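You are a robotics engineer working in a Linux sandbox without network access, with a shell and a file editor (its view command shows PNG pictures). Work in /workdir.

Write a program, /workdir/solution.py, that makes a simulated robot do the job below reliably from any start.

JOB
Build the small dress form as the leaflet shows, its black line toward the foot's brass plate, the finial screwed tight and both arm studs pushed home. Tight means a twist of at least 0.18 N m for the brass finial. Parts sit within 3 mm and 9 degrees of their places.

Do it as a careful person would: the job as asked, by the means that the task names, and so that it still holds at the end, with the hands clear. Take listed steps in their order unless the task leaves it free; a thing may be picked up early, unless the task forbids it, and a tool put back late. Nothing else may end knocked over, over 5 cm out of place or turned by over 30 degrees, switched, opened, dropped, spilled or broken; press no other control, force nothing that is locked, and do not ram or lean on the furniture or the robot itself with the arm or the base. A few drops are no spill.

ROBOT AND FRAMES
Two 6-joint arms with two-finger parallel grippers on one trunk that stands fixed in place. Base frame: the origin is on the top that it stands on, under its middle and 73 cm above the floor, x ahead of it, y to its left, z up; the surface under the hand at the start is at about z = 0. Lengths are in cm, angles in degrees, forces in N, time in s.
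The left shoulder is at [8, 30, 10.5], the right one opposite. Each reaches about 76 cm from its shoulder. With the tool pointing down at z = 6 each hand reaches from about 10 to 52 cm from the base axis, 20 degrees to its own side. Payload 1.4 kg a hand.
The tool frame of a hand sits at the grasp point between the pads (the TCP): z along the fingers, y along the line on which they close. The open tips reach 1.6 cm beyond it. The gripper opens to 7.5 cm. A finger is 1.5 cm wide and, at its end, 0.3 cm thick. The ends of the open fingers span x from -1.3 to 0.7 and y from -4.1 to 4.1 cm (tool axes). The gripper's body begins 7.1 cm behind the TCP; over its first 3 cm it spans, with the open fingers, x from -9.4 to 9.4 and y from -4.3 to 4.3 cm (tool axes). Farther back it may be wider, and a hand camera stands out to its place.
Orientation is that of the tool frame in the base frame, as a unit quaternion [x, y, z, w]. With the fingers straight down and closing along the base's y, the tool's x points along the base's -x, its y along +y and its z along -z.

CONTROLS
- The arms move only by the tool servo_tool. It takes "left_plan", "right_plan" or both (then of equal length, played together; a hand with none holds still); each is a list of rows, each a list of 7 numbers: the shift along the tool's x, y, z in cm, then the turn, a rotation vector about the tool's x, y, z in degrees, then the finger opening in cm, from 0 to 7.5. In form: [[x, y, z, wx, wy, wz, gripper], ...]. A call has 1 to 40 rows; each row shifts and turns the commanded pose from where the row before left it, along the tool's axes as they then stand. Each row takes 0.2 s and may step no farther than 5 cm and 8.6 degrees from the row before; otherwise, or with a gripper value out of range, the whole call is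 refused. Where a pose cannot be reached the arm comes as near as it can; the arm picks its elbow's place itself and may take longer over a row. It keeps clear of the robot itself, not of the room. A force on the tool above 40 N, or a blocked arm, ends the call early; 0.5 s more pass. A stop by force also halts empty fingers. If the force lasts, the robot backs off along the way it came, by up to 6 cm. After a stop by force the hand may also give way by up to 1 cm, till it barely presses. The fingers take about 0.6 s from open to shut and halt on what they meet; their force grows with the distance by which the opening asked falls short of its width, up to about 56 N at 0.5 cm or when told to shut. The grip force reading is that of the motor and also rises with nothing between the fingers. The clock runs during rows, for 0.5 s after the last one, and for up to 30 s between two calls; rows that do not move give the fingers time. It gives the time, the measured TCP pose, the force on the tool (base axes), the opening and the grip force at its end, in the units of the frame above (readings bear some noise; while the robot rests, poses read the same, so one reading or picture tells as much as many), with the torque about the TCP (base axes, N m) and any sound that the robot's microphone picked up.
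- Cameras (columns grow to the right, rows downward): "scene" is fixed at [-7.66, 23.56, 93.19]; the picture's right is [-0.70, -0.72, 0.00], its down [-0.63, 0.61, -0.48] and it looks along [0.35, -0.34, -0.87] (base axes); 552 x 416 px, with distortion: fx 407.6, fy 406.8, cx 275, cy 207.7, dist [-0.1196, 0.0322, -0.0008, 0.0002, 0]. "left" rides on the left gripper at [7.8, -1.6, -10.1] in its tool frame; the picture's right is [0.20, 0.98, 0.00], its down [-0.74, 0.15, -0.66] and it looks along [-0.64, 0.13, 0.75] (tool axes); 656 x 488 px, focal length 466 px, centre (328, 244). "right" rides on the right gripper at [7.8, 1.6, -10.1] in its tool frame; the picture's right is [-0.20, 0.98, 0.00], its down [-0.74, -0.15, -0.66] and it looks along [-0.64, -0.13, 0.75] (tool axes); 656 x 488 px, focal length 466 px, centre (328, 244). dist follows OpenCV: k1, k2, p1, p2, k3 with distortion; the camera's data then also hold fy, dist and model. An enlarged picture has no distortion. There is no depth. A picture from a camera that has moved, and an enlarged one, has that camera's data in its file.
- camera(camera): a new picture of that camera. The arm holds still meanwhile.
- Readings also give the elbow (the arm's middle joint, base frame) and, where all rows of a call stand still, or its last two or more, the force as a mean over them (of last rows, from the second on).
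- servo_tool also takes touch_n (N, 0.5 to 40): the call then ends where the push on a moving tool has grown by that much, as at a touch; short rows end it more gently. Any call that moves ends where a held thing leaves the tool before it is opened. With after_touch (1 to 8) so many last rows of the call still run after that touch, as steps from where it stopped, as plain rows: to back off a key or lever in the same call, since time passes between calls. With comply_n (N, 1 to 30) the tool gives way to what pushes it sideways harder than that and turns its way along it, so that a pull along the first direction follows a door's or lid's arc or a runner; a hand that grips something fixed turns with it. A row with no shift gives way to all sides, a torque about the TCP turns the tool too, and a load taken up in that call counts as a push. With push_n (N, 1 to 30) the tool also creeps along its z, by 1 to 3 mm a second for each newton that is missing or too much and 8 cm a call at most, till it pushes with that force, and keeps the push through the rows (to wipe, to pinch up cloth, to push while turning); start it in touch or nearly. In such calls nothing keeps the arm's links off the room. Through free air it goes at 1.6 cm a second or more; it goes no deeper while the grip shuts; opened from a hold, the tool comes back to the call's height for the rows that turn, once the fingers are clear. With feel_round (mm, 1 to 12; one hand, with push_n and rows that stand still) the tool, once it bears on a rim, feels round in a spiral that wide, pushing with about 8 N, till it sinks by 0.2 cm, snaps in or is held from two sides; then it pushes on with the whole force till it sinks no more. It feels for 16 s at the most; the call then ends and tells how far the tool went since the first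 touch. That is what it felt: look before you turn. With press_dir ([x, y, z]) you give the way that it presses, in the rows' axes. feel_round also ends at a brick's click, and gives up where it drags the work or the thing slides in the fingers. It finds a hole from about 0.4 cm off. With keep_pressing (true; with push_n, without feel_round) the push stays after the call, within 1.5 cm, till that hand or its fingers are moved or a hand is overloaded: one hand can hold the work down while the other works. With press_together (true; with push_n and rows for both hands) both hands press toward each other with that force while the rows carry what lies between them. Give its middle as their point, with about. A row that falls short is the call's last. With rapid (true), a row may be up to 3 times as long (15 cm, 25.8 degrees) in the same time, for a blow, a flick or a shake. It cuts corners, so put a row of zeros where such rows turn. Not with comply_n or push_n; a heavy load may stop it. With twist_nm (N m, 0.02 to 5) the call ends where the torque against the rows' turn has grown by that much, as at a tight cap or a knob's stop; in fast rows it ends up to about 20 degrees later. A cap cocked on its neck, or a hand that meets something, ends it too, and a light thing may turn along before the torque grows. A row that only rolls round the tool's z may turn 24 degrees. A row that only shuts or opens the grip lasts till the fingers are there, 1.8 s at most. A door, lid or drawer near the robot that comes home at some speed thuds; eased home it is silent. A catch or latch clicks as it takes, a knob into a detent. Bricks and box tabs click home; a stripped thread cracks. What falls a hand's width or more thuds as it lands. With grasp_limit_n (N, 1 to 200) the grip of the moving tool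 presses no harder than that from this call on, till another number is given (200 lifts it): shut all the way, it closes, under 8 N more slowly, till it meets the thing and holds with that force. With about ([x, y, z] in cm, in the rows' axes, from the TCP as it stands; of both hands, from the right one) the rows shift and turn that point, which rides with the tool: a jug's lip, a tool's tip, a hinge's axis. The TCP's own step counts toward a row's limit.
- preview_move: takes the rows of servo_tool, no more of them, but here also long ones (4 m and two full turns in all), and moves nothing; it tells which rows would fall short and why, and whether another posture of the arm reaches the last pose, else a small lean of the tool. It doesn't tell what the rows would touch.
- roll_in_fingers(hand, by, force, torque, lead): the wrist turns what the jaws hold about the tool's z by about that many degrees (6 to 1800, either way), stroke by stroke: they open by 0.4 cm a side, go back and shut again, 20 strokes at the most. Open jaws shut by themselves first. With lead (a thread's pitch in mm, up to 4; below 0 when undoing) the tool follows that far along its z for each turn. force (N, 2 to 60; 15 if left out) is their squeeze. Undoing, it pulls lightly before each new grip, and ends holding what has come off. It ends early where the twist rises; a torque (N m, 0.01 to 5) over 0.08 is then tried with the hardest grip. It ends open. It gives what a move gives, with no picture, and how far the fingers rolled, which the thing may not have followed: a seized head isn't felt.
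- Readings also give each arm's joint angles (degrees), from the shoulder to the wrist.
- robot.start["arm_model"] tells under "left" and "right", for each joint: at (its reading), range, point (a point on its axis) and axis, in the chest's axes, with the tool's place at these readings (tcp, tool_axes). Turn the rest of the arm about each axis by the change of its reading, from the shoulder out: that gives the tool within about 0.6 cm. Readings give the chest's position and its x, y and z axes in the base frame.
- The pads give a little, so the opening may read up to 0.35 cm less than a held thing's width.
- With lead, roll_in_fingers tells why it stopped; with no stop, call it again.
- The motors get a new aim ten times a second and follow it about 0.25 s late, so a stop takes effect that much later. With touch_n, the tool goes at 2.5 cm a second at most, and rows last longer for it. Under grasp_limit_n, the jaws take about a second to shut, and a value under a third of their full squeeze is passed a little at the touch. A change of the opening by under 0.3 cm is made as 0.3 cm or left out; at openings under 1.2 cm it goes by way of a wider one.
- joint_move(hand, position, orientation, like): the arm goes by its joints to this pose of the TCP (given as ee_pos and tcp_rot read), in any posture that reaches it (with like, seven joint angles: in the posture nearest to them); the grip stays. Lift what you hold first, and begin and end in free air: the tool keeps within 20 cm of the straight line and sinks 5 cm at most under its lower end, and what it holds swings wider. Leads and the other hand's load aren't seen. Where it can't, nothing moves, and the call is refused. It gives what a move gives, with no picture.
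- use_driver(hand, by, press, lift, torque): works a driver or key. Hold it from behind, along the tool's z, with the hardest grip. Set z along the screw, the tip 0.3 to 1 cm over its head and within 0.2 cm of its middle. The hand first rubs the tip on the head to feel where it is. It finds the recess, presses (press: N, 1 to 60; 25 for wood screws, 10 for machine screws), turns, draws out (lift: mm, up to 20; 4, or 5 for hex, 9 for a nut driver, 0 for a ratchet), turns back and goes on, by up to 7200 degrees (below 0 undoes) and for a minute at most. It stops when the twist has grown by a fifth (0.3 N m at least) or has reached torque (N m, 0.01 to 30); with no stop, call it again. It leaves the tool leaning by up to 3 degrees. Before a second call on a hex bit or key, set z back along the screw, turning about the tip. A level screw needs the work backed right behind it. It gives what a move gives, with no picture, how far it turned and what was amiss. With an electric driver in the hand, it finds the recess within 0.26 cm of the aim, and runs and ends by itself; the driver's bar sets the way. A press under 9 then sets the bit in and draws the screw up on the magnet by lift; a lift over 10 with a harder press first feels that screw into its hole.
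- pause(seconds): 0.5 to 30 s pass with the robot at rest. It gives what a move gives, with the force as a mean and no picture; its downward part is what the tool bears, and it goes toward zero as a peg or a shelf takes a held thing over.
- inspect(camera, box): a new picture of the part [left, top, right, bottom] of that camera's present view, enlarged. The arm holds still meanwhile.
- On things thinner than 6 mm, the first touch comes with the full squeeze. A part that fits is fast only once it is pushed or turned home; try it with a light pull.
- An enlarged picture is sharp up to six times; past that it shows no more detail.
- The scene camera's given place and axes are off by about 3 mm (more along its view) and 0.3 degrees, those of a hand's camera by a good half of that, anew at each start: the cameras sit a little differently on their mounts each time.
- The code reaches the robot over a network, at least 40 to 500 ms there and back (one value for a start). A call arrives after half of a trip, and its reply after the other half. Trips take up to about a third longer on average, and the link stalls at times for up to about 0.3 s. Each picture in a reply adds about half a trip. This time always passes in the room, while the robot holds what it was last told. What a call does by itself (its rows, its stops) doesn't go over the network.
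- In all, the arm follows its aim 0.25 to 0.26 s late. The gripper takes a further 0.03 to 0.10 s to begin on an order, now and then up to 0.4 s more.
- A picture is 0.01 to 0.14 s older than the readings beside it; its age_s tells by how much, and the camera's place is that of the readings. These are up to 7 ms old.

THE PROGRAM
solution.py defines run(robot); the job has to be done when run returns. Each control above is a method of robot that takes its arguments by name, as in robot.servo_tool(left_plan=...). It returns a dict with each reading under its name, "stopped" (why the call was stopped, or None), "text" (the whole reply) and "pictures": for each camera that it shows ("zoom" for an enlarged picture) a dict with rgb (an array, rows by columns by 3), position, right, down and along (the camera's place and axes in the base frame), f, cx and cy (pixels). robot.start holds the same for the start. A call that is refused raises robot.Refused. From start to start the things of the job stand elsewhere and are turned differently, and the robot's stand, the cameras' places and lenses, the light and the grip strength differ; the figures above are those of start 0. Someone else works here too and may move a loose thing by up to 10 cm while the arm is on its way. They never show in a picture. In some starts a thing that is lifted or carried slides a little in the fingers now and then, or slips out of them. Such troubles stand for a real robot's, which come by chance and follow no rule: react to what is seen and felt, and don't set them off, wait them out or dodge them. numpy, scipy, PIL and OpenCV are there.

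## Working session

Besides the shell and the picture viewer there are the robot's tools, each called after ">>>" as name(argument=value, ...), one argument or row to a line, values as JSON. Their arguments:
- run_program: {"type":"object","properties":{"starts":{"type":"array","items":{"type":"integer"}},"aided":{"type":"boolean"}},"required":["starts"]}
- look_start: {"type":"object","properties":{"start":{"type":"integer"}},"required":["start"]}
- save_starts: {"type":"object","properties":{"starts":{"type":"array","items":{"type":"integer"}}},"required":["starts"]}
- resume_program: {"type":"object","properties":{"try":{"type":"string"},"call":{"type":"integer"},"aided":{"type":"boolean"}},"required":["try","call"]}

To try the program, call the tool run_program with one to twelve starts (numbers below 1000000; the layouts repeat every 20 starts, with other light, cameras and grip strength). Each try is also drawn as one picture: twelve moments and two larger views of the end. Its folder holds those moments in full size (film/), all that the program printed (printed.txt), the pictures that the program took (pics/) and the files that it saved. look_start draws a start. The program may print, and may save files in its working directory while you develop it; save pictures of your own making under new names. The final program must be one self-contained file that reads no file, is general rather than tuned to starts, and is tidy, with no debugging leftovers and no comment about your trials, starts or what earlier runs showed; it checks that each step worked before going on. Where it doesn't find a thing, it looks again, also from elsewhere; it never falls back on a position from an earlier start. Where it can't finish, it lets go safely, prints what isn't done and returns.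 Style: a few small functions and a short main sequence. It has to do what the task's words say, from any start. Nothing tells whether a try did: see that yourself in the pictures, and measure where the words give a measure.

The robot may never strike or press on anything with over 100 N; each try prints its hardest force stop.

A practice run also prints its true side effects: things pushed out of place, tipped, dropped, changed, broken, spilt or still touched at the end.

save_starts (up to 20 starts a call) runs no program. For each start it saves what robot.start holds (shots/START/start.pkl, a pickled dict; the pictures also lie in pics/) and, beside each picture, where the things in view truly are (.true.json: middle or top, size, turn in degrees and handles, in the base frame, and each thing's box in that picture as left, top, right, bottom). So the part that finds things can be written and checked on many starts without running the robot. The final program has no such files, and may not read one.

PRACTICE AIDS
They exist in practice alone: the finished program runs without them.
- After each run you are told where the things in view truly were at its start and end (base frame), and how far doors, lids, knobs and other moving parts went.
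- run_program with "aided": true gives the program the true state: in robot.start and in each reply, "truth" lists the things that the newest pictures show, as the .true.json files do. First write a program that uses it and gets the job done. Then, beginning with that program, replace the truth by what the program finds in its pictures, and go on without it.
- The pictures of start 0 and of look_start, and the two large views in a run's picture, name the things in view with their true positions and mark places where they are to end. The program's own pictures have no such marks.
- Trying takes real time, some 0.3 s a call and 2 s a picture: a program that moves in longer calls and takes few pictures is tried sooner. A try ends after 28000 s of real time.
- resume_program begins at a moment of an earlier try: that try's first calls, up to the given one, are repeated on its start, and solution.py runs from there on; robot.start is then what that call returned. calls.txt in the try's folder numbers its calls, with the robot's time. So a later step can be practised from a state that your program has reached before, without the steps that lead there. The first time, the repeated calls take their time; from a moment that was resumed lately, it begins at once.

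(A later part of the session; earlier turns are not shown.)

```bash
cd /workdir; cat src/plan.py src/job.py
```

```text
# ---------------------------------------------------------------- choosing grips and spots

GRIP_HEIGHTS = {"foot": 3.4, "stem": 2.6, "finial": 2.4, "hip": 2.2, "bust": 2.1, "rib": 2.2, "hem plate": 1.72,
                "neck plate": 1.72}
PIN = 1.6
# A stud as it lies: the origin under its head, x along its pin and z up.
LYING = pose([0, 0, PIN], np.array([[0, 0, -1], [0, -1, 0], [-1, 0, 0]]))


def grasp_of(name, heading, tilt, lean=0, behind=0.0, height=None):
    """A tool pose in a thing's frame, with the pads across its middle or some way behind that."""
    height = height or GRIP_HEIGHTS.get(name, 1.9) + (BLOCKS[name][0][3] + 1) * abs(np.sin(np.radians(lean)))
    back = rot(2, heading)[:, 0] * (behind + np.sin(np.radians(tilt)))
    return tool_pose([0, BLOCKS[name][0][1], height] - back, heading, tilt, lean)


def stud_grasp(heading, tilt):
    """A grasp of a lying stud's head with the fingers kept behind its underside."""
    tool = tool_pose([0, 0, 0], heading, tilt)
    outline = apply(tool, np.vstack([np.linspace((0.63, 0, 1.5), (0.74, 0, -1.35)),
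                                     np.linspace((-0.45, 0, 1.5), (-2.72, 0, -1.35))]))
    height = -apply(tool, [0.1, 0, 1.5])[0, 2] - 0.1 - 0.6 * np.cos(np.radians(tilt))
    ahead = outline[outline[:, 2] + height < 1.3, 0].max()
    return LYING @ pose([-ahead - 0.3, 0, height]) @ tool


def stud_grips(arm, heading, tilt, cost):
    """A grasp of a stud, rolled more or less about its axis."""
    return [Grip(arm, pose(rotation=rot(2, roll)) @ stud_grasp(heading, tilt), 4.5, cost + abs(roll) / 100)
            for roll in range(-45, 46, 15)]


def headings_of(name):
    return range(0, 360, 30 if name in ROUND else 180 if name in SLICES else 90)


def symmetries(name):
    step = 360 if name in (*LINED, *STUDS) else 15 if name in ROUND else 180
    return pose(rotation=rot(2, np.arange(0, 360, step)))


def opening_for(name):
    return 6.0 if name == "foot" else min(2 * BLOCKS[name][0][3] + 2.5, 7.5)


def table_grips(cell, name):
    if toppled(name, cell.places[name]):
        frame = inv(resting(name, (0, 0, 0), 0, pitch_for(name, cell.places[name])))
        return [Grip(arm, frame @ grasp_of(name, heading, tilt, height=height), opening_for(name) + 0.5, 1 + heading % 180 / 90)
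                for arm in cell.arms for heading in (0, 90, 180, 270)
                for tilt, height in ((0, 1.9), (20, 1.8), (35, 1.7), (46, 1.65), (-25, 1.8))]
    if name in STUDS:
        slants = (0, 56), (0, 45), (0, 30), (180, -15), (180, 0)
        by_its_ends = [backed(LYING @ tool_pose([0.2, 0, 0], heading, tilt), 0.9) for heading in (90, -90) for tilt in (0, 20, 40)]
        return [grip for arm in cell.arms for slant in slants for grip in stud_grips(arm, *slant, 1)] + [
            Grip(arm, grasp, 4.5, 2.5) for arm in cell.arms for grasp in by_its_ends]
    if name == "holder":
        return [Grip(arm, pose([0, y, 0]) @ grasp_of(name, heading, tilt, height=height), opening, 1 + abs(tilt) / 100)
                for y, height, opening, headings in ((3, 2.9, 5.5, (0, 90, 180, 270)), (-3.8, 4.2, 4.2, (0, 180)))
                for arm in cell.arms for heading in headings for tilt in (0, 20, 40, -25)]
    slants = [(tilt, 0) for tilt in (0, 20, 40, 47, -25)]
    if name in (*LINED, "finial"):
        slants += [(tilt, lean) for tilt in (0, 35) for lean in (-8, 8)]
    return [Grip(arm, grasp_of(name, heading, tilt, lean), opening_for(name), 1 + abs(tilt) / 100 + abs(lean) / 6)
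            for arm in cell.arms for heading in headings_of(name) for tilt, lean in slants]


def strain(arm, tools, opening, skip, least=0.3):
    """How awkward each row of tool poses is; infinite where one is out of reach or meets something."""
    q, reach = arm.joints(tools)
    reach, room = reach.min(1), np.zeros(len(tools))
    good = reach > 4
    if good.any():
        room[good] = arm.room(q[good].reshape(-1, 6), opening, skip, low=True, alone=True).reshape(good.sum(), -1).min(1)
    return np.where(room > least, (1 - reach / 15).clip(0) + (1 - reach / 90) / 10 + (1 - room / 1.5).clip(0), np.inf)


def moving_with(name):
    return (name, *STUDS) if name == "holder" else (name,)


def grip_cost(grip, name, places, skip=()):
    tools = places @ grip.grasp
    stages = np.stack([tools, backed(tools, 3), backed(tools), up(6) @ tools], 1)
    tips = apply(tools, [(0, -grip.opening / 2, 1.5), (0, grip.opening / 2, 1.5)])[..., 2].min(-1)
    return np.where(tips > 0, grip.cost, np.inf) + strain(grip.arm, stages, grip.opening, skip or moving_with(name))


def putting_cost(grip, name, places):
    return grip_cost(grip._replace(grasp=unrolled(name, grip.grasp)), name, places)


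def taking_costs(cell, name, places):
    return np.min([grip_cost(grip, name, places) for grip in table_grips(cell, name)], 0)


def taking_cost(cell, name):
    return taking_costs(cell, name, cell.places[name][None])[0]


def on_top(cell, points, margin=3):
    """Whether points lie well inside the part of the table that the things themselves stood on."""
    return np.array([cv2.pointPolygonTest(cell.top, tuple(point[:2]), True) > margin for point in points])


def free_spots(cell, name, pitch, count=250):
    spots = np.c_[RANDOM.uniform((12, -50), (50, 50), (4000, 2)), np.zeros(4000)]
    spots = spots[on_top(cell, spots, 9 if name in (*STUDS, "holder") else 3)]
    girth = np.hypot(*MESHES[name].edges[:, 0, :2].T).max()
    spots = spots[free_space(cell.places, spots, moving_with(name)) > max(girth, 2.5) + 1.5][:count]
    return resting(name, spots, RANDOM.uniform(0, 360, len(spots)), pitch)


def next_move(cell, name, spots, ends):
    """The grip and spot that begin the easiest way over the table to a spot with a low end cost.

    The first spot is where the thing stands; None means that it had best stay there."""
    grips = table_grips(cell, name)
    costs = np.array([np.r_[grip_cost(grip, name, spots[:1]), putting_cost(grip, name, spots[1:])] for grip in grips]) / 2
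    remaining = ends
    for _ in range(4):
        onward = (costs + remaining)[:, 1:]
        remaining = np.minimum(ends, (costs + onward.min(1, keepdims=True)).min(0))
    if np.isinf(remaining[0]):
        raise OutOfReach(f"no way to take the {name}")
    best = (costs[:, 0] + onward.min(1)).argmin()
    dev_log("move", name, grips[best].arm.hand, grips[best].cost, remaining[0], ends[0], spots[1 + onward[best].argmin()][:2, 3], quiet=True)  #dev
    return (grips[best], spots[1 + onward[best].argmin()]) if remaining[0] < ends[0] else None


def best_drag(cell, name):
    """The easiest way to slide a thing to where it can be taken: its cost, the arm, its pose and the shift."""
    place, (_, _, length, _, _, _, _), top = cell.places[name], BLOCKS[name][0], BLOCKS[name][-1][6]
    shifts = np.array([far * rot(2, way)[:, 0] for far in (5, 9, 13, 18) for way in range(0, 360, 15)])
    path = place[:3, 3] + shifts[:, None] * np.linspace(0, 1, 10)[:, None]
    clear = free_space(cell.places, path, (name,))
    shifts = shifts[(clear.min(1) > min(clear[0, 0] - 0.2, length + 0.5)) & on_top(cell, path[:, -1])]
    best = np.inf, None, None, None
    if len(shifts):
        ends = taking_costs(cell, name, pose(shifts) @ place) + np.linalg.norm(shifts, axis=1) / 40
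        heading, tilt = np.mgrid[0:360:15, -30:51:10].reshape(2, -1)
        tools = backed(tool_pose(place[:3, 3] + [0, 0, top - 0.2], heading, tilt), 1.6)
        for shift, end in zip(shifts[ends.argsort()[:6]], np.sort(ends)):
            for arm in cell.arms:
                stages = np.stack([backed(tools), tools, pose(shift / 2) @ tools, pose(shift) @ backed(tools, 0.1)], 1)
                costs = end + strain(arm, stages, 0, (name,)) + np.abs(tilt) / 60
                best = min(best, (costs.min(), arm, tools[costs.argmin()], shift), key=lambda option: option[0])
    return best


def drag(cell, name):
    """Slide a thing out of an awkward corner with shut fingertips in its hole; returns whether that was done."""
    upright_with_hole = name in LOOSE[:-1] and pitch_of(cell.places[name]) < 45
    awkward = taking_cost(cell, name) if upright_with_hole else 0
    cost, arm, tool, shift = best_drag(cell, name) if awkward > 2.6 else (np.inf,) * 4
    if not cost < awkward + 0.5:
        return False
    dev_log("drag", name, arm.hand, awkward, cost, shift, quiet=True)  #dev
    before = cell.places[name]
    rest(arm.other)
    arm.jaws(0)
    arm.travel(backed(tool))
    locate(arm, name)
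    tool = pose((cell.places[name] - before)[:3, 3]) @ tool
    arm.settle(backed(tool, 3), up(0.7) @ tool, 0.18)
    arm.go((tool, 0, 3), (tool, (0, 0, -3), 3), (pose(shift) @ tool, (0, 0, -3), 24))
    cell.places[name] = pose((arm.tool - tool)[:3, 3] * [1, 1, 0]) @ cell.places[name]
    arm.go((up(1) @ arm.aim, 0, 5), (up(1) @ backed(arm.aim, 5), 0, 5))
    locate(arm, name)
    return True


def bring(cell, name, end_cost, targets=()):
    """Hand a thing over the table until its place has a low end cost."""
    for _ in range(7):
        place = cell.places[name]
        spots = np.array([place, *targets, *free_spots(cell, name, pitch_for(name, place))])
        ends = end_cost(spots)
        if ends[0] < ends.min() + 1:
            return
        if not drag(cell, name):
            move = next_move(cell, name, spots, ends)
            if move is None:
                return
            take(move[0], name)
            set_down(*move)
    raise Trouble(f"the {name} does not get to a good place")


def present(cell, name, grips):
    """Move the holder if a part in it cannot be taken where it stands."""
    def costs(spots, skip):
        places = [spots @ RACKED[name] @ by for by in symmetries(name)]
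        return np.min([grip_cost(grip, name, at, skip) for grip in grips for at in places], 0)

    def end_cost(spots):
        if costs(spots[:1], (name,))[0] < np.inf:
            return np.zeros(len(spots))
        return np.r_[np.inf, costs(spots[1:], ("holder", *RACKED)) + gap(spots[0], spots[1:])[0] / 20]

    bring(cell, "holder", end_cost)


def look_over(cell, name):
    """See from close by, across its axis, which way up a fallen thing has come to rest."""
    place = cell.places[name]
    steep = 5 * (1 - abs(place[2, 2]))
    arm = vantage(cell.arms, name, middle_of(name, place),
                  lambda sights: 4 * np.abs(sights @ place[:3, 2]) + steep * (1 + sights[:, 2]))
    if arm:
        view = arm.look()
        fits = [identify(view, cell.places, name, MESHES[name], middle_of(name, place), pitch) for pitch in PITCHES[name]]
        found = max(fits, key=lambda found: found.score - 0.025 * toppled(name, found.pose))
        dev_fit(view, name, found)  #dev
        dev_log("look over", NF[0], name, np.array([f.score for f in fits]), truly(cell, name) if RAW else "", quiet=True)  #dev
        if found.score < 0.44:
            raise Lost(name)
        cell.places[name] = perch(cell.places, name, middle_of(name, found.pose)) @ settled(name, found.pose)
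    return pitch_of(cell.places[name])


def stand_up(cell, name):
    """Turn a fallen thing over, most of a quarter turn at a time; it tips the rest of the way by itself."""
    for _ in range(5):
        pitch = look_over(cell, name)
        if not toppled(name, cell.places[name]):
            return cell.fallen.discard(name)
        if name in LINED:
            break
        leaning = [spot for by in (68, 78) for spot in free_spots(cell, name, pitch - by, 300)]
        bring(cell, name, lambda spots: np.where(pitch_of(spots) < pitch - 60, pitch_of(spots) / 30, np.inf), leaning)
    raise Trouble(f"the {name} has fallen over and cannot be stood up")


# ---------------------------------------------------------------- fitting parts together

# The parts that sit so low that the hand has to swing back for its body to pass beside the column.
SWUNG = ("hem plate", "hip", "waist")
SWING = swing(-11)


def mate(arm, mouth, inward, side, lean=(10, 9), begin=(0.42, 0.4), play=0.0, eased=0.1):
    """Start a square peg in its slot: lean one corner in, slide it into the slot's corner and straighten.

    inward is 1 when the arm holds the peg and -1 when it holds the slot; play is how far the other part gives;
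    eased is the share of the push that stays on for each step of the slide. Returns whether the load has sunk in."""
    corner = inward * np.array(side)
    leaning = np.multiply(lean, [-side[1], side[0]])

    def leg(slide, share, height, down, across=(0, 0), twist=0.0, rows=3):
        tool = mouth @ pose([*(slide * corner), height], turn([*(share * leaning), twist])) @ inv(arm.hold)
        force = mouth[:3, :3] @ [*(1.3 * corner * across), -3 * down]
        return tool, np.r_[force, np.cross(tool[:3, :3] @ arm.hold[:3, 3], force) / 100], rows

    near, far = -np.array(begin), play + 0.3
    arm.settle(leg(near, 1, 2 - inward / 2, 0)[0], leg(near, 1, 1.15 - 0.55 * inward, 0)[0])
    for legs in ([leg(near, 1, 0, 0, rows=5), leg(near, 1, 0, 1, rows=2)],
                 [leg(near + step * (far - near), 1, -0.1, down, 0.7 * step, rows=2)
                  for step in (0.25, 0.5, 0.75, 1) for down in (eased, 1)],
                 [leg(far, 1, -0.2, 1, (1, 0), 3), leg(far, 1, -0.3, 1, (0, 1), -3), leg(far, 1, -0.3, 1, (0.4, 0.4))],
                 [leg(play, 0.4, -0.4, 1, (0.3, 0.3), 2), leg(play / 2, 0, -0.7, 1, twist=-2), leg(0, 0, -1.4, 1)]):
        arm.go(*legs)
        dev_log("  mate", (inv(mouth) @ arm.tool @ arm.hold)[:3, 3], rotvec(inv(mouth) @ arm.tool @ arm.hold), quiet=True)  #dev
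    return (inv(mouth) @ arm.tool @ arm.hold)[2, 3] < -0.7


def swing_back(arm, by):
    """Turn the hand round a load that is held fast elsewhere, which pivots in a light grip."""
    arm.jaws(0, 10)
    arm.go((arm.aim @ by, arm.force, 8))
    arm.hold = inv(by) @ arm.hold


def undo_swing(arm, hold):
    """Make good how far a load that stands on its end has swung between the pads from an earlier hold."""
    look_at_load(arm, arm.other.look())
    swung = rotvec(arm.hold @ inv(hold))[1]
    if abs(swung) > 7:
        dev_log("swing back", swung)  #dev
        swing_back(arm, swing(swung))
        arm.jaws(0)


def corners_in_reach(arm, mouth, grasp):
    """The corners toward which the arm can lean a part over a mouth, easiest first, with its poses and room to spare."""
    sides = np.array([(1, 1), (-1, -1), (1, -1), (-1, 1)])
    leaning = mouth @ pose([0, 0, 1], turn(11 * np.c_[-sides[:, 1], sides[:, 0], np.zeros(4)])) @ grasp
    q, reach = arm.joints(leaning)
    room = arm.room(q, 1.0, ("column", *company(arm.places, "foot")), low=True, alone=True)
    reach = np.where(room > 0.3, reach, reach.clip(max=0))
    order = np.argsort(-reach)[:max((reach > 6).sum(), 1)]
    return sides[order], [mouth @ up(2) @ grasp, *leaning[order]], reach.max()


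def join(arm, mouth, inward, *earlier, **how):
    """Line the load up with a thing's mouth and start it there, trying each corner in turn."""
    hover, hold, tried = mouth @ up(2 - inward / 2), arm.hold, []
    rest(arm.other)
    arm.travel(up(1.5) @ hover @ inv(hold))
    vantage([arm.other], *watching(arm, mouth, corners_in_reach(arm, mouth, inv(hold))[1]))
    dev_log("join", arm.hand, arm.held, quiet=True)  #dev
    for _ in range(10):
        arm.go((hover @ inv(arm.hold), 0, 5))
        found = line_up(arm, mouth, *earlier)
        tried.append(min(corners_in_reach(arm, mouth, inv(arm.hold))[0].tolist(), key=tried.count))
        started = sunk = mate(arm, found, inward, tried[-1], **how)
        if arm.held == "neck plate" or arm.held == "column" and sunk:
            found = line_up(arm, mouth, *earlier)
            x, y, depth = (found - arm.tool @ arm.hold)[:3, 3]
            started = depth > 0.27 and np.hypot(x, y) < 1.2
            dev_log("seen in", arm.held, x, y, depth, quiet=True)  #dev
        if arm.held == "column" and started == sunk:
            undo_swing(arm, hold)
        if started:
            dev_log("joined", arm.held, tried, quiet=True)  #dev
            return found
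    raise Trouble(f"the {arm.held} does not go on")


def lower(arm, seat, push=3.0):
    """Slide the load down to its seat, rocking it where it binds."""
    before = np.inf
    for _ in range(12):
        height = (arm.tool @ arm.hold - seat)[2, 3]
        dev_log("  lower", (inv(seat) @ arm.tool @ arm.hold)[:3, 3], rotvec(inv(seat) @ arm.tool @ arm.hold), quiet=True)  #dev
        if height < 0.7 and before <= 4:
            return
        goal, rock = max(height - 4, 0), 2.5 * (height > before - 0.5)
        ways = [(rock, 0, 0), (0, rock, rock), (-rock, 0, 0), (0, -rock, -rock)] * bool(rock) + [(0, 0, 0)]
        force = (0, 0, -push if goal == 0 else -1)
        arm.go(*[(seat @ pose([0, 0, goal], turn(way)) @ inv(arm.hold), force, 3 if rock else 8) for way in ways])
        before = height
    raise Trouble(f"the {arm.held} does not slide down to its seat")


def build_grips(cell, name, foot, thorough=True):
    """The grips with which an arm can put a part on the form; thorough also asks how well the other arm could watch."""
    if name == "column":
        slants = [(tilt, -0.45, height) for tilt, height in ((58, 4.6), (58, 7), (66, 6.5), (66, 9), (76, 9), (76, 12))]
        stages, opening = [1.4, 3.4, 9], 4.5
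    else:
        slants = [(55, 0, 3.3) if name == "stem" else (45, 0.15 if "plate" in name else 0.3, None)]
        stages, opening = [SEATS[name], (SEATS[name] + 26) / 2, 26, 29.5], opening_for(name)
    grips, mouth = [], foot @ up(3.38 if name == "column" else 25.4)
    for arm in cell.arms:
        for rank, (tilt, behind, height) in enumerate(slants):
            grasps = np.array([grasp_of(name, heading, tilt, 0, behind, height) for heading in headings_of(name)])
            tools = foot @ up(np.array(stages)) @ grasps[:, None]
            if name in SWUNG:
                tools[:, :2] = tools[:, :2] @ SWING
            tools = np.concatenate([tools, backed(tools[:, :1], 4)], 1)
            costs = strain(arm, tools, opening, (name, *company(cell.places, "foot")))
            if name in ROUND:
                costs[costs.argsort()[1:]] = np.inf
            for grasp, cost in zip(grasps[costs < np.inf], costs[costs < np.inf]):
                _, leaning, spare = corners_in_reach(arm, mouth, grasp)
                watched = outlook(arm.other, *watching(arm, mouth, leaning))[0] if thorough else 0
                cost += max(1 - spare / 20, 0) + np.clip(watched - 4, 0, 6) / 2
                grips.append(Grip(arm, grasp, opening, 2 * cost + rank / 2))
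    return grips


def fetch(cell, name, grips=None):
    """Take a part with a grip for building, after handing it over the table to where that is possible."""
    for arm in cell.arms:
        if arm.held == name:
            return arm
    turns, grips = symmetries(name), grips or build_grips(cell, name, cell.places["foot"])
    if not grips:
        raise OutOfReach(f"no arm can put the {name} on the form")

    def costs(spots):
        places = (spots[:, None] @ turns).reshape(-1, 4, 4)
        return np.array([grip_cost(grip, name, places).reshape(len(spots), -1) for grip in grips])

    if "holder" in company(cell.places, name):
        present(cell, name, table_grips(cell, name) if name in STUDS else grips)
    for _ in range(2):
        sure = name not in LINED or find_line(cell, name)
        bring(cell, name, lambda spots: costs(spots).min((0, 2)))
        if sure:
            break
    else:
        raise Trouble(f"cannot make out the black line of the {name}")
    here = costs(cell.places[name][None])[:, 0]
    grip, by = np.unravel_index(here.argmin(), here.shape)
    cell.places[name] = cell.places[name] @ turns[by]
    take(grips[grip], name)
    checkpoint(cell, "took " + name)  #dev
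    return grips[grip].arm


def seat_load(arm, seat, opening):
    """Lower the load to its seat and let go; take hold again if the camera shows it hanging above."""
    name, place = arm.held, arm.places["foot"] @ up(SEATS[arm.held])
    for _ in range(3):
        lower(arm, seat)
        let_go(arm, opening, place)
        arm.go((backed(arm.aim, 4), 0, 5))
        view = arm.look()
        found = fit([view], MESHES[name], [seat], 1.5, (0.25, 0.25, 0.6, 1.5, 1.5, 3), (name,))
        dev_fit(view, name, found)  #dev
        dev_log("seated", NF[0], name, found.score, (found.pose - seat)[:3, 3], quiet=True)  #dev
        if found.score < 0.45 or (found.pose - seat)[2, 3] < 0.8:
            return
        arm.go((backed(arm.aim, -4), 0, 5))
        arm.places[name] = found.pose
        shut_on(arm, name)
    raise Trouble(f"the {name} does not stay on its seat")


def look_ahead(arm, mouth):
    """Yields a view of a mouth from a little way back, as it is out of the picture from right above."""
    tool = mouth @ inv(arm.hold)
    across = tool[:3, 1]
    tools = np.array([nudge(tool, mouth[:3, 3], np.r_[np.cross([0, 0, back], across), 13 * across]) for back in (8, 10, 6)])
    rest(arm.other)
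    for tool in tools[arm.fits(tools)][:1]:
        arm.travel(tool)
        yield arm.look()


def set_column(cell):
    if "column" in company(cell.places, "foot"):
        return
    arm, mouth = fetch(cell, "column"), cell.places["foot"] @ up(3.38)
    mouth = join(arm, mouth, 1, *look_ahead(arm, mouth))
    seat_load(arm, pose(mouth[:3, 3], rot(2, heading_of(mouth))) @ up(SEATS["column"] - 3.38), 4.5)


def thread(cell, name):
    if name in company(cell.places, "foot"):
        return
    arm, foot = fetch(cell, name), cell.places["foot"]
    begin = (0.35, 0.3) if name in ROUND else (0.3, 0.12)
    mouth = join(arm, foot @ up(25.4), -1, lean=(9, 7), begin=begin, play=1.2, eased=1)
    seat = pose([*foot[:2, 3], mouth[2, 3] - 25.4 + SEATS[name]], foot[:3, :3])
    rest(arm.other)
    if name in SWUNG:
        lower(arm, up(21 - SEATS[name]) @ seat, 0)
        swing_back(arm, SWING)
    seat_load(arm, seat, opening_for(name))
```

```bash
cd /workdir; cat src/hand.py
```

```text
# ---------------------------------------------------------------- taking and setting down

WEIGHTS = {"foot": 11.5, "column": 3.0, "holder": 1.5, "hip": 0.8, "finial": 0.8}
NEAR = (0.8, 0.8, 0.2, 0.6, 0.6, 4)
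IN_HAND = (0.5, 0.5, 0.3, 1.5, 1.5, 1.5)
Grip = namedtuple("Grip", "arm grasp opening cost")


class Lost(Trouble):
    """A thing is not where it was believed to be."""

    def __init__(self, name):
        super().__init__(f"the {name} is not where it was")
        self.name = name


def backed(tool, distance=6.0):
    return tool @ up(-distance)


def nearby(view, place, turns=(0,), depths=(0, -0.8, 0.8)):
    """Guesses round a pose: nearer, farther and turned."""
    ray = (place[:3, 3] - view.eye) / np.linalg.norm(place[:3, 3] - view.eye)
    return [nudge(place, place[:3, 3], np.r_[depth * ray * [1, 1, 0], 0, 0, by]) for depth in depths for by in turns]


def locate(arm, name, spread=NEAR):
    """Measure a thing's place with the hand's camera, together with what it sits on or carries."""
    view, group = arm.look(), company(arm.places, name)
    name = next(iter(group))
    before, rigid = arm.places[name], {name: np.eye(4)} if name == "foot" else group
    turns = (0,) if name in ROUND and pitch_of(before) < 45 else (0, -8, 8, -16, 16, -24, -32)[:7 if name == "foot" else 3]
    found = fit([view], joined(rigid), nearby(view, before, turns), 2, spread, rigid)
    dev_fit(view, name, found, joined(rigid), rigid)  #dev
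    dev_log("locate", NF[0], name, found.score, found.seen, found.pose[:3, 3] - before[:3, 3], rotvec(found.pose @ inv(before)), quiet=True)  #dev
    if found.seen > 0.1 or not arm.held:
        if found.score + 0.1 * (name in DIM_EDGED) < 0.45:
            raise Lost(name)
        put(arm.places, group, pose(found.pose[:3, 3], rot(2, rotvec(found.pose @ inv(before))[2]) @ before[:3, :3]))
    return view


def swing(by):
    """A turn about the line between the pads."""
    return up(1.2) @ pose(rotation=rot(1, by)) @ up(-1.2)


def swing_scores(arm, view, swings, reach=1.0):
    loads = arm.tool @ swing(swings) @ arm.hold
    return np.array([fit([view], MESHES[arm.held], [load], reach, IN_HAND, (arm.held,)).score for load in loads])


def note_slide(arm, side):
    """The column can slide down between the pads, which shows only at its lower end."""
    slides = np.arange(0, 10, 1.5)
    fits = [fit([side], MESHES["column end"], [arm.tool @ arm.hold @ up(-by)], 1.2, IN_HAND, ("column",)) for by in slides]
    scores = np.array([found.score * (found.seen > 0.6 or by < 2) for found, by in zip(fits, slides)])
    if scores.max() > max(scores[:2].max() + 0.1, 0.38):
        dev_log("SLID", slides[scores.argmax()], scores)  #dev
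        arm.hold = arm.hold @ up(-slides[scores.argmax()])


def look_at_load(arm, side=None):
    """A view of the load. It can swing between the pads, which shows a little in this view and well in one from the side."""
    if arm.width < 0.5:
        raise Lost(arm.held)
    if side and arm.held == "column":
        note_slide(arm, side)
    view, swings = arm.look(), np.arange(-69, 70, 3) if side else np.arange(-30, 31, 6)
    scores, doubts = swing_scores(arm, view, swings), 0.08 * (swings != 0) + np.abs(swings) / 400
    if side:
        scores, doubts = gaussian_filter1d(scores + 2 * swing_scores(arm, side, swings, 1.5), 1.3) / 3, np.abs(swings) / 500
    best = np.argmax(scores - doubts)
    if swings[best]: dev_log("swung", arm.held, swings[best], bool(side), scores[best], scores[swings == 0], quiet=True)  #dev
    if scores[best] > (0.4 if arm.held == "column" else 0.5):
        arm.hold = swing(swings[best]) @ arm.hold
    return view


def check_hold(arm):
    """Measure how the load sits in the fingers."""
    view = look_at_load(arm)
    tool = arm.tool_at(view.q)
    found = fit([view], MESHES[arm.held], nearby(view, tool @ arm.hold, depths=(0, -0.4, 0.4)), 1, IN_HAND, (arm.held,))
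    dev_fit(view, arm.held, found)  #dev
    dev_log("hold", NF[0], arm.held, found.score, found.seen, arm.width, found.pose[:3, 3] - (tool @ arm.hold)[:3, 3], rotvec(found.pose @ inv(tool @ arm.hold)), quiet=True)  #dev
    if found.score > 0.4:
        arm.hold = inv(tool) @ found.pose


def look_down_at(arm, name, tool):
    """Locate a thing from higher up than a flat grip would see it; returns the view, if there is a place for one."""
    heading, point = np.degrees(np.arctan2(tool[1, 2], tool[0, 2])), arm.places[name][:3, 3] + [0, 0, 2]
    tools = np.array([backed(tool_pose(point, heading + by, tilt), distance)
                      for tilt in (40, 30, 20) for distance in (8, 11, 14) for by in (0, 15, -15)])
    for tool in tools[arm.fits(tools, room=1.5)][:1]:
        arm.travel(tool)
        return locate(arm, name)


def close_on(grip, name):
    arm = grip.arm
    rest(arm.other)
    arm.jaws(grip.opening)
    seen = name == "column" and look_down_at(arm, name, arm.places[name] @ grip.grasp)
    arm.travel(backed(arm.places[name] @ grip.grasp))
    if not seen:
        locate(arm, name)
    tool = arm.places[name] @ grip.grasp
    arm.settle(backed(tool, 3), backed(tool, 1.5), 0.35)
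    if name in STUDS:
        locate(arm, name)
        tool = arm.places[name] @ grip.grasp
    arm.settle(backed(tool, 1.5), tool, 0.18)
    dev_log("at", (inv(tool) @ arm.tool)[:3, 3], rotvec(inv(tool) @ arm.tool), arm.bias, quiet=True)  #dev
    shut_on(arm, name)
    arm.hold[1, 3] = inv(grip.grasp)[1, 3]


def shut_on(arm, name):
    """Shut gently first, so that a thing that is not caught squarely is not flung away."""
    arm.jaws(0, 6)
    arm.jaws(0)
    dev_log("shut", name, arm.width, quiet=True)  #dev
    arm.load = company(arm.places, name) if name == "holder" else {name: np.eye(4)}
    arm.held, arm.hold, arm.weight = name, inv(arm.tool) @ arm.places[name], WEIGHTS.get(name, 0.3)
    arm.force[2] = -arm.weight
    for member in arm.load:
        del arm.places[member]


def pin_holder(arm, keep_off):
    """Press the holder to the table with shut fingertips, if that can be done clear of the other hand's poses."""
    x, y, heading, tilt = RANDOM.uniform((-4, -5, 0, -25), (4, 5, 360, 48), (4000, 4)).T
    tools = arm.places["holder"] @ backed(tool_pose(np.c_[x, y, np.full(len(x), 0.8)], heading, tilt), 1.6)
    costs = strain(arm, up(np.array([1, 5])) @ tools[:, None], 0, ()) + np.abs(tilt) / 50
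    good = np.flatnonzero(costs < np.inf)
    for tool in keep_off:
        apart = arm.apart(arm.joints(tools[good])[0], arm.other.joints(tool)[0], 0)
        costs[good] += np.where(apart > 2, 6 / apart.clip(1, 8), np.inf)
    dev_log("pin", costs.min(), (costs < np.inf).sum(), quiet=True)  #dev
    if costs.min() < np.inf:
        tool = tools[costs.argmin()]
        arm.jaws(0)
        arm.travel(up(5) @ tool)
        arm.go((up(1) @ tool, 0, 4))
        arm.trim()
        arm.go((tool, 0, 3), (tool, (0, 0, -8), 6))
        return arm


def unpin(arm):
    if arm.force[2] < 0:
        arm.go((arm.aim, 0, 5), (up(5) @ arm.aim, 0, 5))
        rest(arm)


def pull(arm, name, attempt):
    """Rock a part outward while the other hand watches the holder, or after two attempts pins it.

    If the holder comes along, it is pushed back. Returns how far the part has come out."""
    def seat():
        with suppress(Lost):
            locate(eye, "holder", IN_HAND)
        return arm.places["holder"] @ RACKED[name]

    part, axis = arm.tool @ arm.hold, arm.places["holder"][:3, :3] @ RACKED[name][:3, 2].round()
    pivot = part[:3, 3] + axis
    level = nudge(arm.aim, pivot, np.r_[0, 0, 0, np.degrees(np.cross(part[:3, 2], axis))])
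    way = [level, pose(4 * axis) @ level, pose(4 * axis + [0, 0, 6]) @ level]
    watch = "holder", pivot, lambda sights: 4 * np.abs(sights @ axis), way
    eye = attempt > 1 and pin_holder(arm.other, way[:2]) or vantage([arm.other], *watch) or arm
    rocks = (2, 3, 4.5)[attempt % 3] * np.array([(1, 0), (0, 1), (-1, 0), (0, -1), (0, 0)]) @ part[:3, :2].T
    first = seat()
    for stage in range(4):
        arm.go(*[(nudge(level, pivot, np.r_[0.25 * (5 * stage + k) * axis, rock]), (0, 0, -1), 3)
                 for k, rock in enumerate(rocks, 1)])
        moved = (seat() - first)[:3, 3] @ axis
        drawn = (arm.tool @ arm.hold - part)[:3, 3] @ axis - moved
        dev_log("drawn", name, eye.hand, drawn, "moved", moved, quiet=True)  #dev
        if drawn > 2.8:
            break
        if moved > 0.8 and drawn < 1.4:
            arm.go((pose(drawn * axis) @ level, 0, 8))
            break
    unpin(arm.other)
    put(arm.places, company(arm.places, "holder"), settled("holder", arm.places["holder"]))
    return drawn


def draw_out(grip, name):
    """Ease a part out of the light holder. A grip too far in pinches the holder as well; one too far out slips off."""
    arm, racked = grip.arm, company(grip.arm.places, name)[name]
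    out, drawn, empty = 0.3, 0.0, 0
    for attempt in range(9):
        if not arm.held:
            close_on(grip._replace(grasp=up(out) @ grip.grasp), name)
        if arm.width > 0.5:
            out, drawn = out + 0.15, drawn + pull(arm, name, attempt - empty)
        else:
            out, drawn, empty = out - 0.2, 0.0, empty + 1
        if empty == 3:
            raise Lost(name)
        if drawn > 2.4:
            return
        if drawn < 0.8:
            let_go(arm, grip.opening, arm.places["holder"] @ racked)
            arm.go((backed(arm.aim), 0, 5))
            drawn = 0.0
    raise Trouble(f"the {name} does not come out of the holder")


def take(grip, name):
    arm = grip.arm
    if name in RACKED and "holder" in company(arm.places, name):
        draw_out(grip, name)
    else:
        close_on(grip, name)
    if arm.width < 0.5:
        let_go(arm, grip.opening, arm.tool @ arm.hold)
        raise Lost(name)
    arm.go((up(1) @ arm.aim, 0, 4), (up(3.5 if name == "column" else 6) @ arm.aim, 0, 5))
    check_hold(arm)


def let_go(arm, opening, place):
    arm.go((arm.aim, (0, 0, -arm.weight), 2))
    arm.jaws(opening)
    put(arm.places, arm.load, place)
    arm.force[2] += arm.weight
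    arm.held, arm.weight = None, 0.0


def unrolled(name, grasp):
    """The grasp for setting down: a stud's is turned about its axis until the fingers open level."""
    roll = np.degrees(np.arctan(grasp[0, 1] / grasp[1, 1])) if name in STUDS and abs(grasp[2, 1]) < 0.7 else 0
    return pose(rotation=rot(2, roll)) @ grasp


def set_down(grip, place):
    arm, name = grip.arm, grip.arm.held
    arm.hold = inv(unrolled(name, inv(arm.hold)))
    tool = place @ inv(arm.hold)
    rest(arm.other)
    arm.travel(up(6) @ tool)
    arm.go((up(1.5) @ tool, 0, 4))
    arm.trim()
    arm.go((tool, 0, 4), (up(-0.1) @ tool, (0, 0, -arm.weight - 1), 3))
    let_go(arm, arm.width + 0.7, settled(name, arm.tool @ arm.hold))
    arm.jaws(grip.opening)
    arm.go((backed(tool), 0, 5))
    locate(arm, name)


def outlook(arm, name, points, awkward, keep_off=(), cut_off=(), count=12000):
    """The cost and posture of the best place for a hand's camera to see one or more points on a thing.

    awkward rates the directions of sight; keep_off holds tool poses that the other arm is going to take,
    cut_off postures to which there is no way."""
    azimuth, dip, roll, distance = RANDOM.uniform((0, 10, 0, 20), (360, 68, 360, 52), (count, 4)).T
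    points, sights = np.atleast_2d(points), rot(2, azimuth) @ rot(1, 90 + dip)
    cameras = pose(points.mean(0) - sights[:, :, 2] * distance[:, None], sights @ rot(2, roll) @ rot(0, -14))
    tools = cameras @ inv(arm.mount)
    q, reach = arm.joints(tools)
    cost = awkward(sights[:, :, 2]) + np.abs(dip - 32) / 20 + distance / 12 + np.abs(q - arm.posture).max(1) / 200
    for posture in cut_off:
        cost[np.abs(q - posture)[:, :3].max(1) < 25] = np.inf
    good = np.flatnonzero((reach > 8) & (cost < 10) & in_frame(arm, tools, points).all(1))
    good = good[arm.room(q[good], 7.5, alone=True) > 3]
    for tool in keep_off:
        good = good[arm.apart(q[good], arm.other.joints(tool)[0], 7.5) > 7]
    for k in good[np.argsort(cost[good])]:
        if not behind_things(arm.places, cameras[k, :3, 3], points, company(arm.places, name)).any():
            return cost[k], q[k]
    return np.inf, None


def vantage(arms, *wish):
    """Take the hand with the best outlook there; returns its arm, or None if neither has one."""
    cut_off = []
    for count in (25000, 100000, 100000, 100000):
        options = [(*outlook(arm, *wish, cut_off=cut_off, count=count), arm) for arm in arms]
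        cost, q, arm = min(options, key=lambda option: option[0])
        dev_log("NO vantage" if q is None else "vantage", arm.hand, wish[0], cost, q, quiet=True)  #dev
        if q is None:
            continue
        if arm.other in arms:
            rest(arm.other)
        with suppress(OutOfReach):
            arm.travel(arm.tool_at(q))
            arm.jaws(7.5)
            return arm
        cut_off.append(q)


def watching(worker, mouth, tools):
    """The wish to see a mouth on the form across the line of sight of the hand that works there in these poses."""
    point = apply(mouth, [0, 0, 1])[0]
    along = unit(point - (tools[0] @ worker.mount)[:3, 3])
    return "foot", point, lambda sights: 3 * np.abs(sights @ along) + 6 * (sights @ mouth[:3, 2]).clip(0), tools


def find_line(cell, name):
    """Look at a slice's long side until it is clear where its black line is; returns whether it is."""
    for _ in range(4):
        place = cell.places[name]
        arm = vantage(cell.arms, name, place[:3, 3] + [0, 0, 1], lambda sights: 14 * (1 - np.abs(sights @ place[:3, 1]))**2)
        if not arm:
            break
        view = locate(arm, name)
        place = cell.places[name]
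        turned = place @ pose([0, 2 * BLOCKS[name][0][1], 0], rot(2, 180))
        front_shows = apply(inv(place), view.eye)[0, 1] < 0
        vote = line_vote(view, name, place) if front_shows else -line_vote(view, name, turned)
        dev_log("line", name, front_shows, vote, OPT[-1:] and OPT[-1][0][0], quiet=vote > 0)  #dev
        if vote > 0:
            return True
        if vote < 0:
            cell.places[name] = turned
    return False


def triangulate(views, places, point, least=0.36, through=(), reach=1.6):
    """How some things have moved together, from several views, each trusted across its line of sight to a point."""
    mesh, guess = joined({name: pose(-point) @ place for name, place in places.items()}), pose(point)
    stiffness, pull = np.diag(1 / np.square(IN_HAND)), np.zeros(6)
    for whole in views:
        view = copy(whole)
        view.blocked = lambda eye, points, skip: whole.blocked(eye, points, skip) | (cdist(points, [point])[:, 0] > 8)
        found = fit([view], mesh, nearby(view, guess, depths=(0, -0.7, 0.7)), reach, IN_HAND, (*places, *through))
        step = np.r_[found.pose[:3, 3] - point, rotvec(found.pose)]
        dev_fit(view, next(iter(places)), found, mesh, (*places, *through))  #dev
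        dev_log("  tri", NF[0], next(iter(places)), found.score, found.seen, step, quiet=True)  #dev
        if found.score > least:
            along = np.outer(*[unit(point - view.eye)] * 2)
            trust = block_diag((np.eye(3) - along) / 0.05**2 + along / 0.5**2, (np.eye(3) - along) / 2**2 + along / 0.6**2)
            stiffness, pull = stiffness + trust, pull + trust @ step
    if not pull.any():
        raise Lost(next(iter(places)))
    return nudge(np.eye(4), point, np.linalg.solve(stiffness, pull))


def stack(places):
    """The column with what is on it, or the bare foot."""
    return {name: places[name] for name in list(company(places, "foot"))[1:] or ["foot"]}


def tie(view, places):
    """Correct a view's camera by where it shows things whose places are trusted."""
    point = next(iter(places.values()))[:3, 3]
    for reach, least in ((3, 0.3), (0.8, 0.42)):
        moved = triangulate([view], places, point, least, reach=reach)
        view.camera = pose(point - apply(moved, point)[0]) @ view.camera


def both_views(arm, side_on=False):
    """Views through both hands' cameras, tied together by the load, whose hold is measured anew."""
    other = arm.other.look()
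    own = look_at_load(arm, other if side_on else None)
    load = arm.tool @ arm.hold
    load = triangulate([own], {arm.held: load}, load[:3, 3]) @ load
    arm.hold = inv(arm.tool) @ load
    with suppress(Lost):
        tie(other, {arm.held: load})
        return own, other
    return own,


def line_up(arm, mouth, *earlier):
    """Where a mouth on the form really is."""
    return triangulate(both_views(arm, arm.held in RACKED) + earlier, stack(arm.places), mouth[:3, 3], 0.32) @ mouth
```

```bash
cd /workdir; cat src/main.py
```

```text
# ---------------------------------------------------------------- the building site

@contextmanager
def supposing(cell, foot, without=()):
    """For planning: the form stands finished on this foot, and only the given loose parts are gone from the table."""
    real = dict(cell.places)
    cell.places.update({"foot": foot, **{name: foot @ up(SEATS[name]) for name in ("column", *without)}})
    try:
        yield
    finally:
        cell.places.clear()
        cell.places.update(real)


def site_costs(cell, foot):
    """How awkward the steps of the job would be, one after the other, with the foot at this place."""
    racked = cell.places["column"] @ symmetries("column")
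    with supposing(cell, foot, LOOSE):
        holes = stud_holes(cell).values()
        yield sum(best_presser(arm, hole).cost for arm, hole in zip(cell.arms, holes))
        for name in ("shoulder", "hem plate", "stem", "finial"):
            yield min((grip.cost for grip in build_grips(cell, name, foot, False)), default=np.inf)
        yield min((grip_cost(grip, "column", racked).min() for grip in build_grips(cell, "column", foot, False)),
                  default=np.inf)
        yield sum(min(grip.cost for grip in starting_grips(cell, hole)) for hole in holes)
        yield sum(taking_cost(cell, name) - 1 for name in STUDS)
        yield 40 / max(len(orbit_of(arm, cell.places["finial"])) + 0.1 for arm in cell.arms)
        yield 3 * min(grip.cost for grip in build_grips(cell, "shoulder", foot))
    ends = apply(foot, [(0, 0, 1), (0, 0, 27)])
    hidden = near_sight_lines(cell.scene.eye, ends, MAST[:, :3], MAST[:, 3] + 2).any(0) | ~cell.scene.frames(ends, 20)
    yield 3 * hidden.any()


def in_the_way(cell, name, site, spots):
    """For each spot of a loose part, infinite if it is on the site or could not be taken beside the form."""
    near = np.linalg.norm((spots - site)[:, :2, 3], axis=1) - BLOCKS[name][0][2] - 6.8
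    with supposing(cell, site, [other for other in LOOSE if SEATS[other] < SEATS[name]]):
        costs = taking_costs(cell, name, spots)
    return np.where((near > 1.2) & (costs < 4), 0, np.inf)


def choose_site(cell):
    """The place for the foot at which both arms get at the form best, with few parts to be cleared away."""
    foot, options = cell.places["foot"], []
    moving = np.array([taking_cost(cell, name) for name in LOOSE]).clip(max=8)
    grid = np.mgrid[18:43:2, -14:15:2, 60:121:6].reshape(3, -1).T
    for x, y, heading in grid[np.abs((grid - (26, 0, 90)) / (1, 1, 4)).sum(1).argsort()]:
        site = upright((x, y, 0), heading + 180 * (abs(wrap(heading - heading_of(foot))) > 90))
        if free_space(cell.places, site[:3, 3], ("foot", *LOOSE)) > 8.2:
            crowd = np.array([free_space({name: cell.places[name]}, site[:3, 3]) for name in LOOSE])
            total = 0.5 * moving[crowd < 9].sum() + 0.2 * (crowd < 12).sum()
            for cost in site_costs(cell, site):
                total += cost
                if total > min((option[0] for option in options), default=1e3):
                    break
            else:
                options.append((total, site))
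    if not options:
        raise OutOfReach("there is no place where the arms can build the form")
    dev_log("site", options[-1][0], options[-1][1][:2, 3], heading_of(options[-1][1]), quiet=True)  #dev
    return options[-1][1]


def astray(place, most_shift, most_angle, spots):
    shift, angle = gap(place, spots)
    return np.where((shift < most_shift) & (angle < most_angle), 0, np.inf)


def place_foot(cell):
    site = choose_site(cell)
    for name in LOOSE:
        place = cell.places[name]
        if in_the_way(cell, name, site, place[None])[0] and (gap(site, place)[0] < 20 or taking_cost(cell, name) < np.inf):
            bring(cell, name, lambda spots: in_the_way(cell, name, site, spots) + (16 - gap(site, spots)[0]).clip(0) / 6)
    bring(cell, "foot", partial(astray, site, 1.2, 4), [site])


def return_holder(cell):
    targets = cell.holder_place @ upright(RANDOM.uniform(-1.2, 1.2, (30, 3)), RANDOM.uniform(-7, 7, 30))
    bring(cell, "holder", partial(astray, cell.holder_place, 3.2, 18), targets)


# ---------------------------------------------------------------- the finished form

MOST_LEAN = 1.8


def lean_in(view, places, doubt):
    """How far a view shows the finial beside the foot's axis, if it shows both; doubt is that of its camera's pose."""
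    view, foot, top = copy(view), places["foot"], places["neck plate"]
    base = fit([view], MESHES["foot"], nearby(view, foot), 2.5, (1, 1, doubt, 0.5 + doubt, 0.5 + doubt, 3), ("foot", "column"))
    view.camera = (foot @ inv(base.pose) if doubt > 0.1 else pose((foot - base.pose)[:3, 3])) @ view.camera
    mesh = joined({name: inv(top) @ at for name, at in crown(places).items()})
    found = fit([view], mesh, [top], 2.5, (1, 1, doubt, 0.5, 0.5, 3), (*crown(places), "column"))
    lean = (found.pose - top)[:3, 3] * [1, 1, 0]
    dev_fit(view, "neck plate", found, mesh, (*crown(places), "column"))  #dev
    dev_log("lean", NF[0], base.score, base.seen, found.score, found.seen, lean, rotvec(inv(foot) @ base.pose), quiet=True)  #dev
    if min(base.score, found.score) > 0.3 and min(base.seen, found.seen) > 0.35 and np.linalg.norm(lean) < MOST_LEAN + doubt:
        return lean


def lean_from_above(cell):
    points = apply(cell.places["foot"], [(0, 0, 27), (5, 0, 1), (-5, 0, 1), (0, 5, 1), (0, -5, 1)])
    if unit(cell.scene.eye - points[0])[2] > 0.35:
        for arm in cell.arms:
            stand_aside(arm, cell.scene.eye, points)
        return lean_in(cell.overview(points[:3]), cell.places, 0.02)


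def lean_from_sides(cell):
    """The lean by views of the hands' cameras from different sides, each trusted across its line of sight."""
    ends, ways, leans = apply(cell.places["foot"], [(0, 0, 28), (0, 0, -3)]), np.zeros((0, 3)), []
    for _ in range(5):
        arm = vantage(cell.arms, "foot", ends, lambda sights: 5 * np.square(np.cross(sights, [0, 0, 1]) @ ways.T).sum(1))
        view = arm and arm.look()
        lean = lean_in(view, cell.places, 1.0) if arm else None
        if lean is not None:
            ways = np.vstack([ways, unit(np.cross(ends[0] - view.eye, [0, 0, 1]))])
            leans.append(lean @ ways[-1])
            dev_log("across", ways[-1], leans[-1], quiet=True)  #dev
        if np.linalg.matrix_rank(ways.T @ ways, 0.45) == 2:
            break
    return np.linalg.pinv(ways, 0.3) @ leans if leans else None


def straighten(cell):
    """The column has play in the foot and can stay leaning; stand it upright by the finial."""
    for attempt in range(5):
        leans = [lean for lean in (lean_from_sides(cell), lean_from_above(cell)) if lean is not None]
        if not leans:
            return print("Cannot see whether the form stands quite upright.")
        lean, finial = np.average(leans, 0, (2, 1)[:len(leans)]), cell.places["finial"]
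        dev_log("LEANS", leans)  #dev
        if np.linalg.norm(lean) < 0.32 + 0.05 * attempt:
            return
        arm, grasps = go_to_finial(cell)
        axis, grasp = sweep_back(arm, finial, grasps), grasps[len(grasps) // 2]
        arm.go(*[(axis @ grasp, 0, 1) for grasp in grasps[:len(grasps) // 2]])
        arm.settle(up(0.5) @ axis @ grasp, axis @ grasp, 0.2)
        arm.jaws(0, 15)
        goal = pose(-lean) @ arm.tool
        for _ in range(2):
            arm.go((goal, 0, 6))
            arm.trim()
        arm.jaws(3.2)
        arm.jaws(5.5)
        arm.go((backed(arm.aim, 4), 0, 4))
    raise Trouble("the form does not stay upright")


# ---------------------------------------------------------------- the whole job

def keep_track(cell):
    """Notice the loose things at whose places the scene camera shows bare table."""
    view = View(cell.robot.camera(camera="scene")["pictures"]["scene"], cell.blocked)
    for name in ("holder", *LOOSE):
        if name in cell.places and cell.places[name][2, 3] < 0.6:
            _, y, a, b, _, _, top = BLOCKS[name][0]
            inside, around = (apply(cell.places[name], ring(z, share * a, share * b, 2) + [0, y, 0])
                              for z, share in ((top, 0.7), (0, 2.2)))
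            inside, around = inside[view.shows(inside, (name,))], around[view.shows(around)]
            if min(len(inside), len(around)) > 12:
                tints = [np.median(tint(sample(view.rgb, view.project(points))), 0) for points in (inside, around)]
                if np.linalg.norm((tints[0] - tints[1]) / TINT_SPREAD) < 0.5:
                    dev_log("gone", name, tints[0] - tints[1])  #dev
                    find_again(cell, name)


def put_aside(cell, arm):
    """Set the load down at the easiest free spot, the right way up if that can be done; the column is laid flat."""
    name, grip = arm.held, Grip(arm, inv(arm.hold), opening_for(arm.held), 0)
    for pitch in (90,) if name == "column" else (*PITCHES[name], 35, 125):
        spots = free_spots(cell, name, pitch, 1000)
        costs = putting_cost(grip, name, spots) + gap(arm.tool, spots)[0] / 50
        if costs.min(initial=np.inf) < np.inf:
            if pitch:
                cell.fallen.add(name)
            return set_down(grip, spots[costs.argmin()])
    raise OutOfReach(f"no place to put the {name} down")


def come_clear(arm):
    """After a mishap, draw the hand back from whatever it stands at; a threaded load goes up off the column."""
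    arm.anchor()
    if arm.held in SEATS:
        x, y, z = (inv(arm.places["foot"]) @ arm.tool @ arm.hold)[:3, 3]
        top = 4 if np.hypot(x, y) > 3 or arm.held == "column" else 27.5
        arm.go((up(max(top + 1 - z, 0)) @ arm.aim, 0, int(2 * (top - z))))
    elif arm.room(arm.q[None])[0] < 1:
        if not arm.held and arm.width > 0.5:
            arm.jaws(arm.width + 1.5)
        ways = np.array([backed(arm.aim, 4), up(4) @ arm.aim, up(2) @ backed(arm.aim, 3)])
        if arm.held in STUDS and arm.aim[2, 3] > 15:
            ways = (arm.aim @ arm.hold @ up(3) @ inv(arm.hold))[None]
        q, reach = arm.joints(ways)
        with suppress(OutOfReach):
            arm.go((ways[np.argmax(arm.room(q) + reach.clip(max=0))], 0, 6))


def note_drop(cell, arm):
    """Take note of a load that has left the fingers; returns it in a list if it has to be looked for."""
    name, load, foot = arm.held, arm.tool @ arm.hold, cell.places.get("foot")
    arm.held, arm.weight = None, 0.0
    if name in SEATS and name != "finial":
        x, y, z = (inv(foot) @ load)[:3, 3]
        if np.hypot(x, y) < 1.5 and z < (2.8 if name == "column" else 24.8):
            cell.places[name] = foot @ up(SEATS[name])
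            return []
    put(cell.places, arm.load, settled(name, load))
    cell.fallen.add(name)
    return [name]


def recover(cell, trouble):
    """Free the hands and find what has been lost, so that the step can begin anew."""
    lost = [trouble.name] if isinstance(trouble, Lost) else []
    for arm in cell.arms:
        if arm.held:
            arm.jaws(0)
        if arm.held and arm.width < 0.5:
            lost = [name for name in lost if name != arm.held] + note_drop(cell, arm)
        come_clear(arm)
    for arm in cell.arms:
        if arm.held and arm.held != "column":
            lost = [name for name in lost if name != arm.held]
            check_hold(arm)
            put_aside(cell, arm)
    for name in dict.fromkeys(lost):
        if name in cell.places:
            find_again(cell, name)


def persist(cell, step, *names):
    """Carry out a step. After a mishap put things in order and begin it again; for lack of room, with smaller margins."""
    trouble, leeway, patience = None, 0.0, 8
    while patience > 0:
        cell.left.leeway = cell.right.leeway = leeway
        try:
            if trouble:
                recover(cell, trouble)
            keep_track(cell)
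            for name in sorted(cell.fallen):
                stand_up(cell, name)
            return step(cell, *names)
        except Exception as error:
            trouble, leeway = error, min(leeway + 0.25 * isinstance(error, OutOfReach), 1)
            patience -= 3 if isinstance(error, Missing) else 1
            dev_trouble(cell, trouble)  #dev
    raise Trouble(str(trouble))


def withdraw(cell):
    """Put down whatever the hands hold and fold the arms back."""
    with suppress(Trouble):
        for arm in cell.arms:
            come_clear(arm)
            if arm.held:
                put_aside(cell, arm)
    for arm in cell.arms:
        with suppress(Trouble):
            rest(arm)


STEPS = {
    "find the parts": (survey,),
    "place the foot": (place_foot,),
    "set the column": (set_column,),
    **{f"thread the {name}": (thread, name) for name in list(SEATS)[1:-1]},
    "start the finial": (start_finial,),
    "tighten the finial": (tighten_finial,),
    **{f"push {name} home": (fit_stud, name) for name in STUDS},
    "leave the holder at its place": (return_holder,),
    "stand the form upright": (straighten,),
}


def run(robot):
    cell, todo = Cell(robot), dict(STEPS)
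    cell = start(robot); todo = {k: v for k, v in todo.items() if k not in cell.__dict__.setdefault("done", [])}  #dev
    try:
        for title, step in list(todo.items()):
            persist(cell, *step)
            del todo[title]
            cell.done.append(title); checkpoint(cell, "%02d" % len(cell.done))  #dev
        print("The dress form is built.")
    except Trouble as trouble:
        print(f"Stopped: {trouble}. Not done: {', '.join(todo)}.")
    withdraw(cell)
    dev_end(cell)  #dev
```

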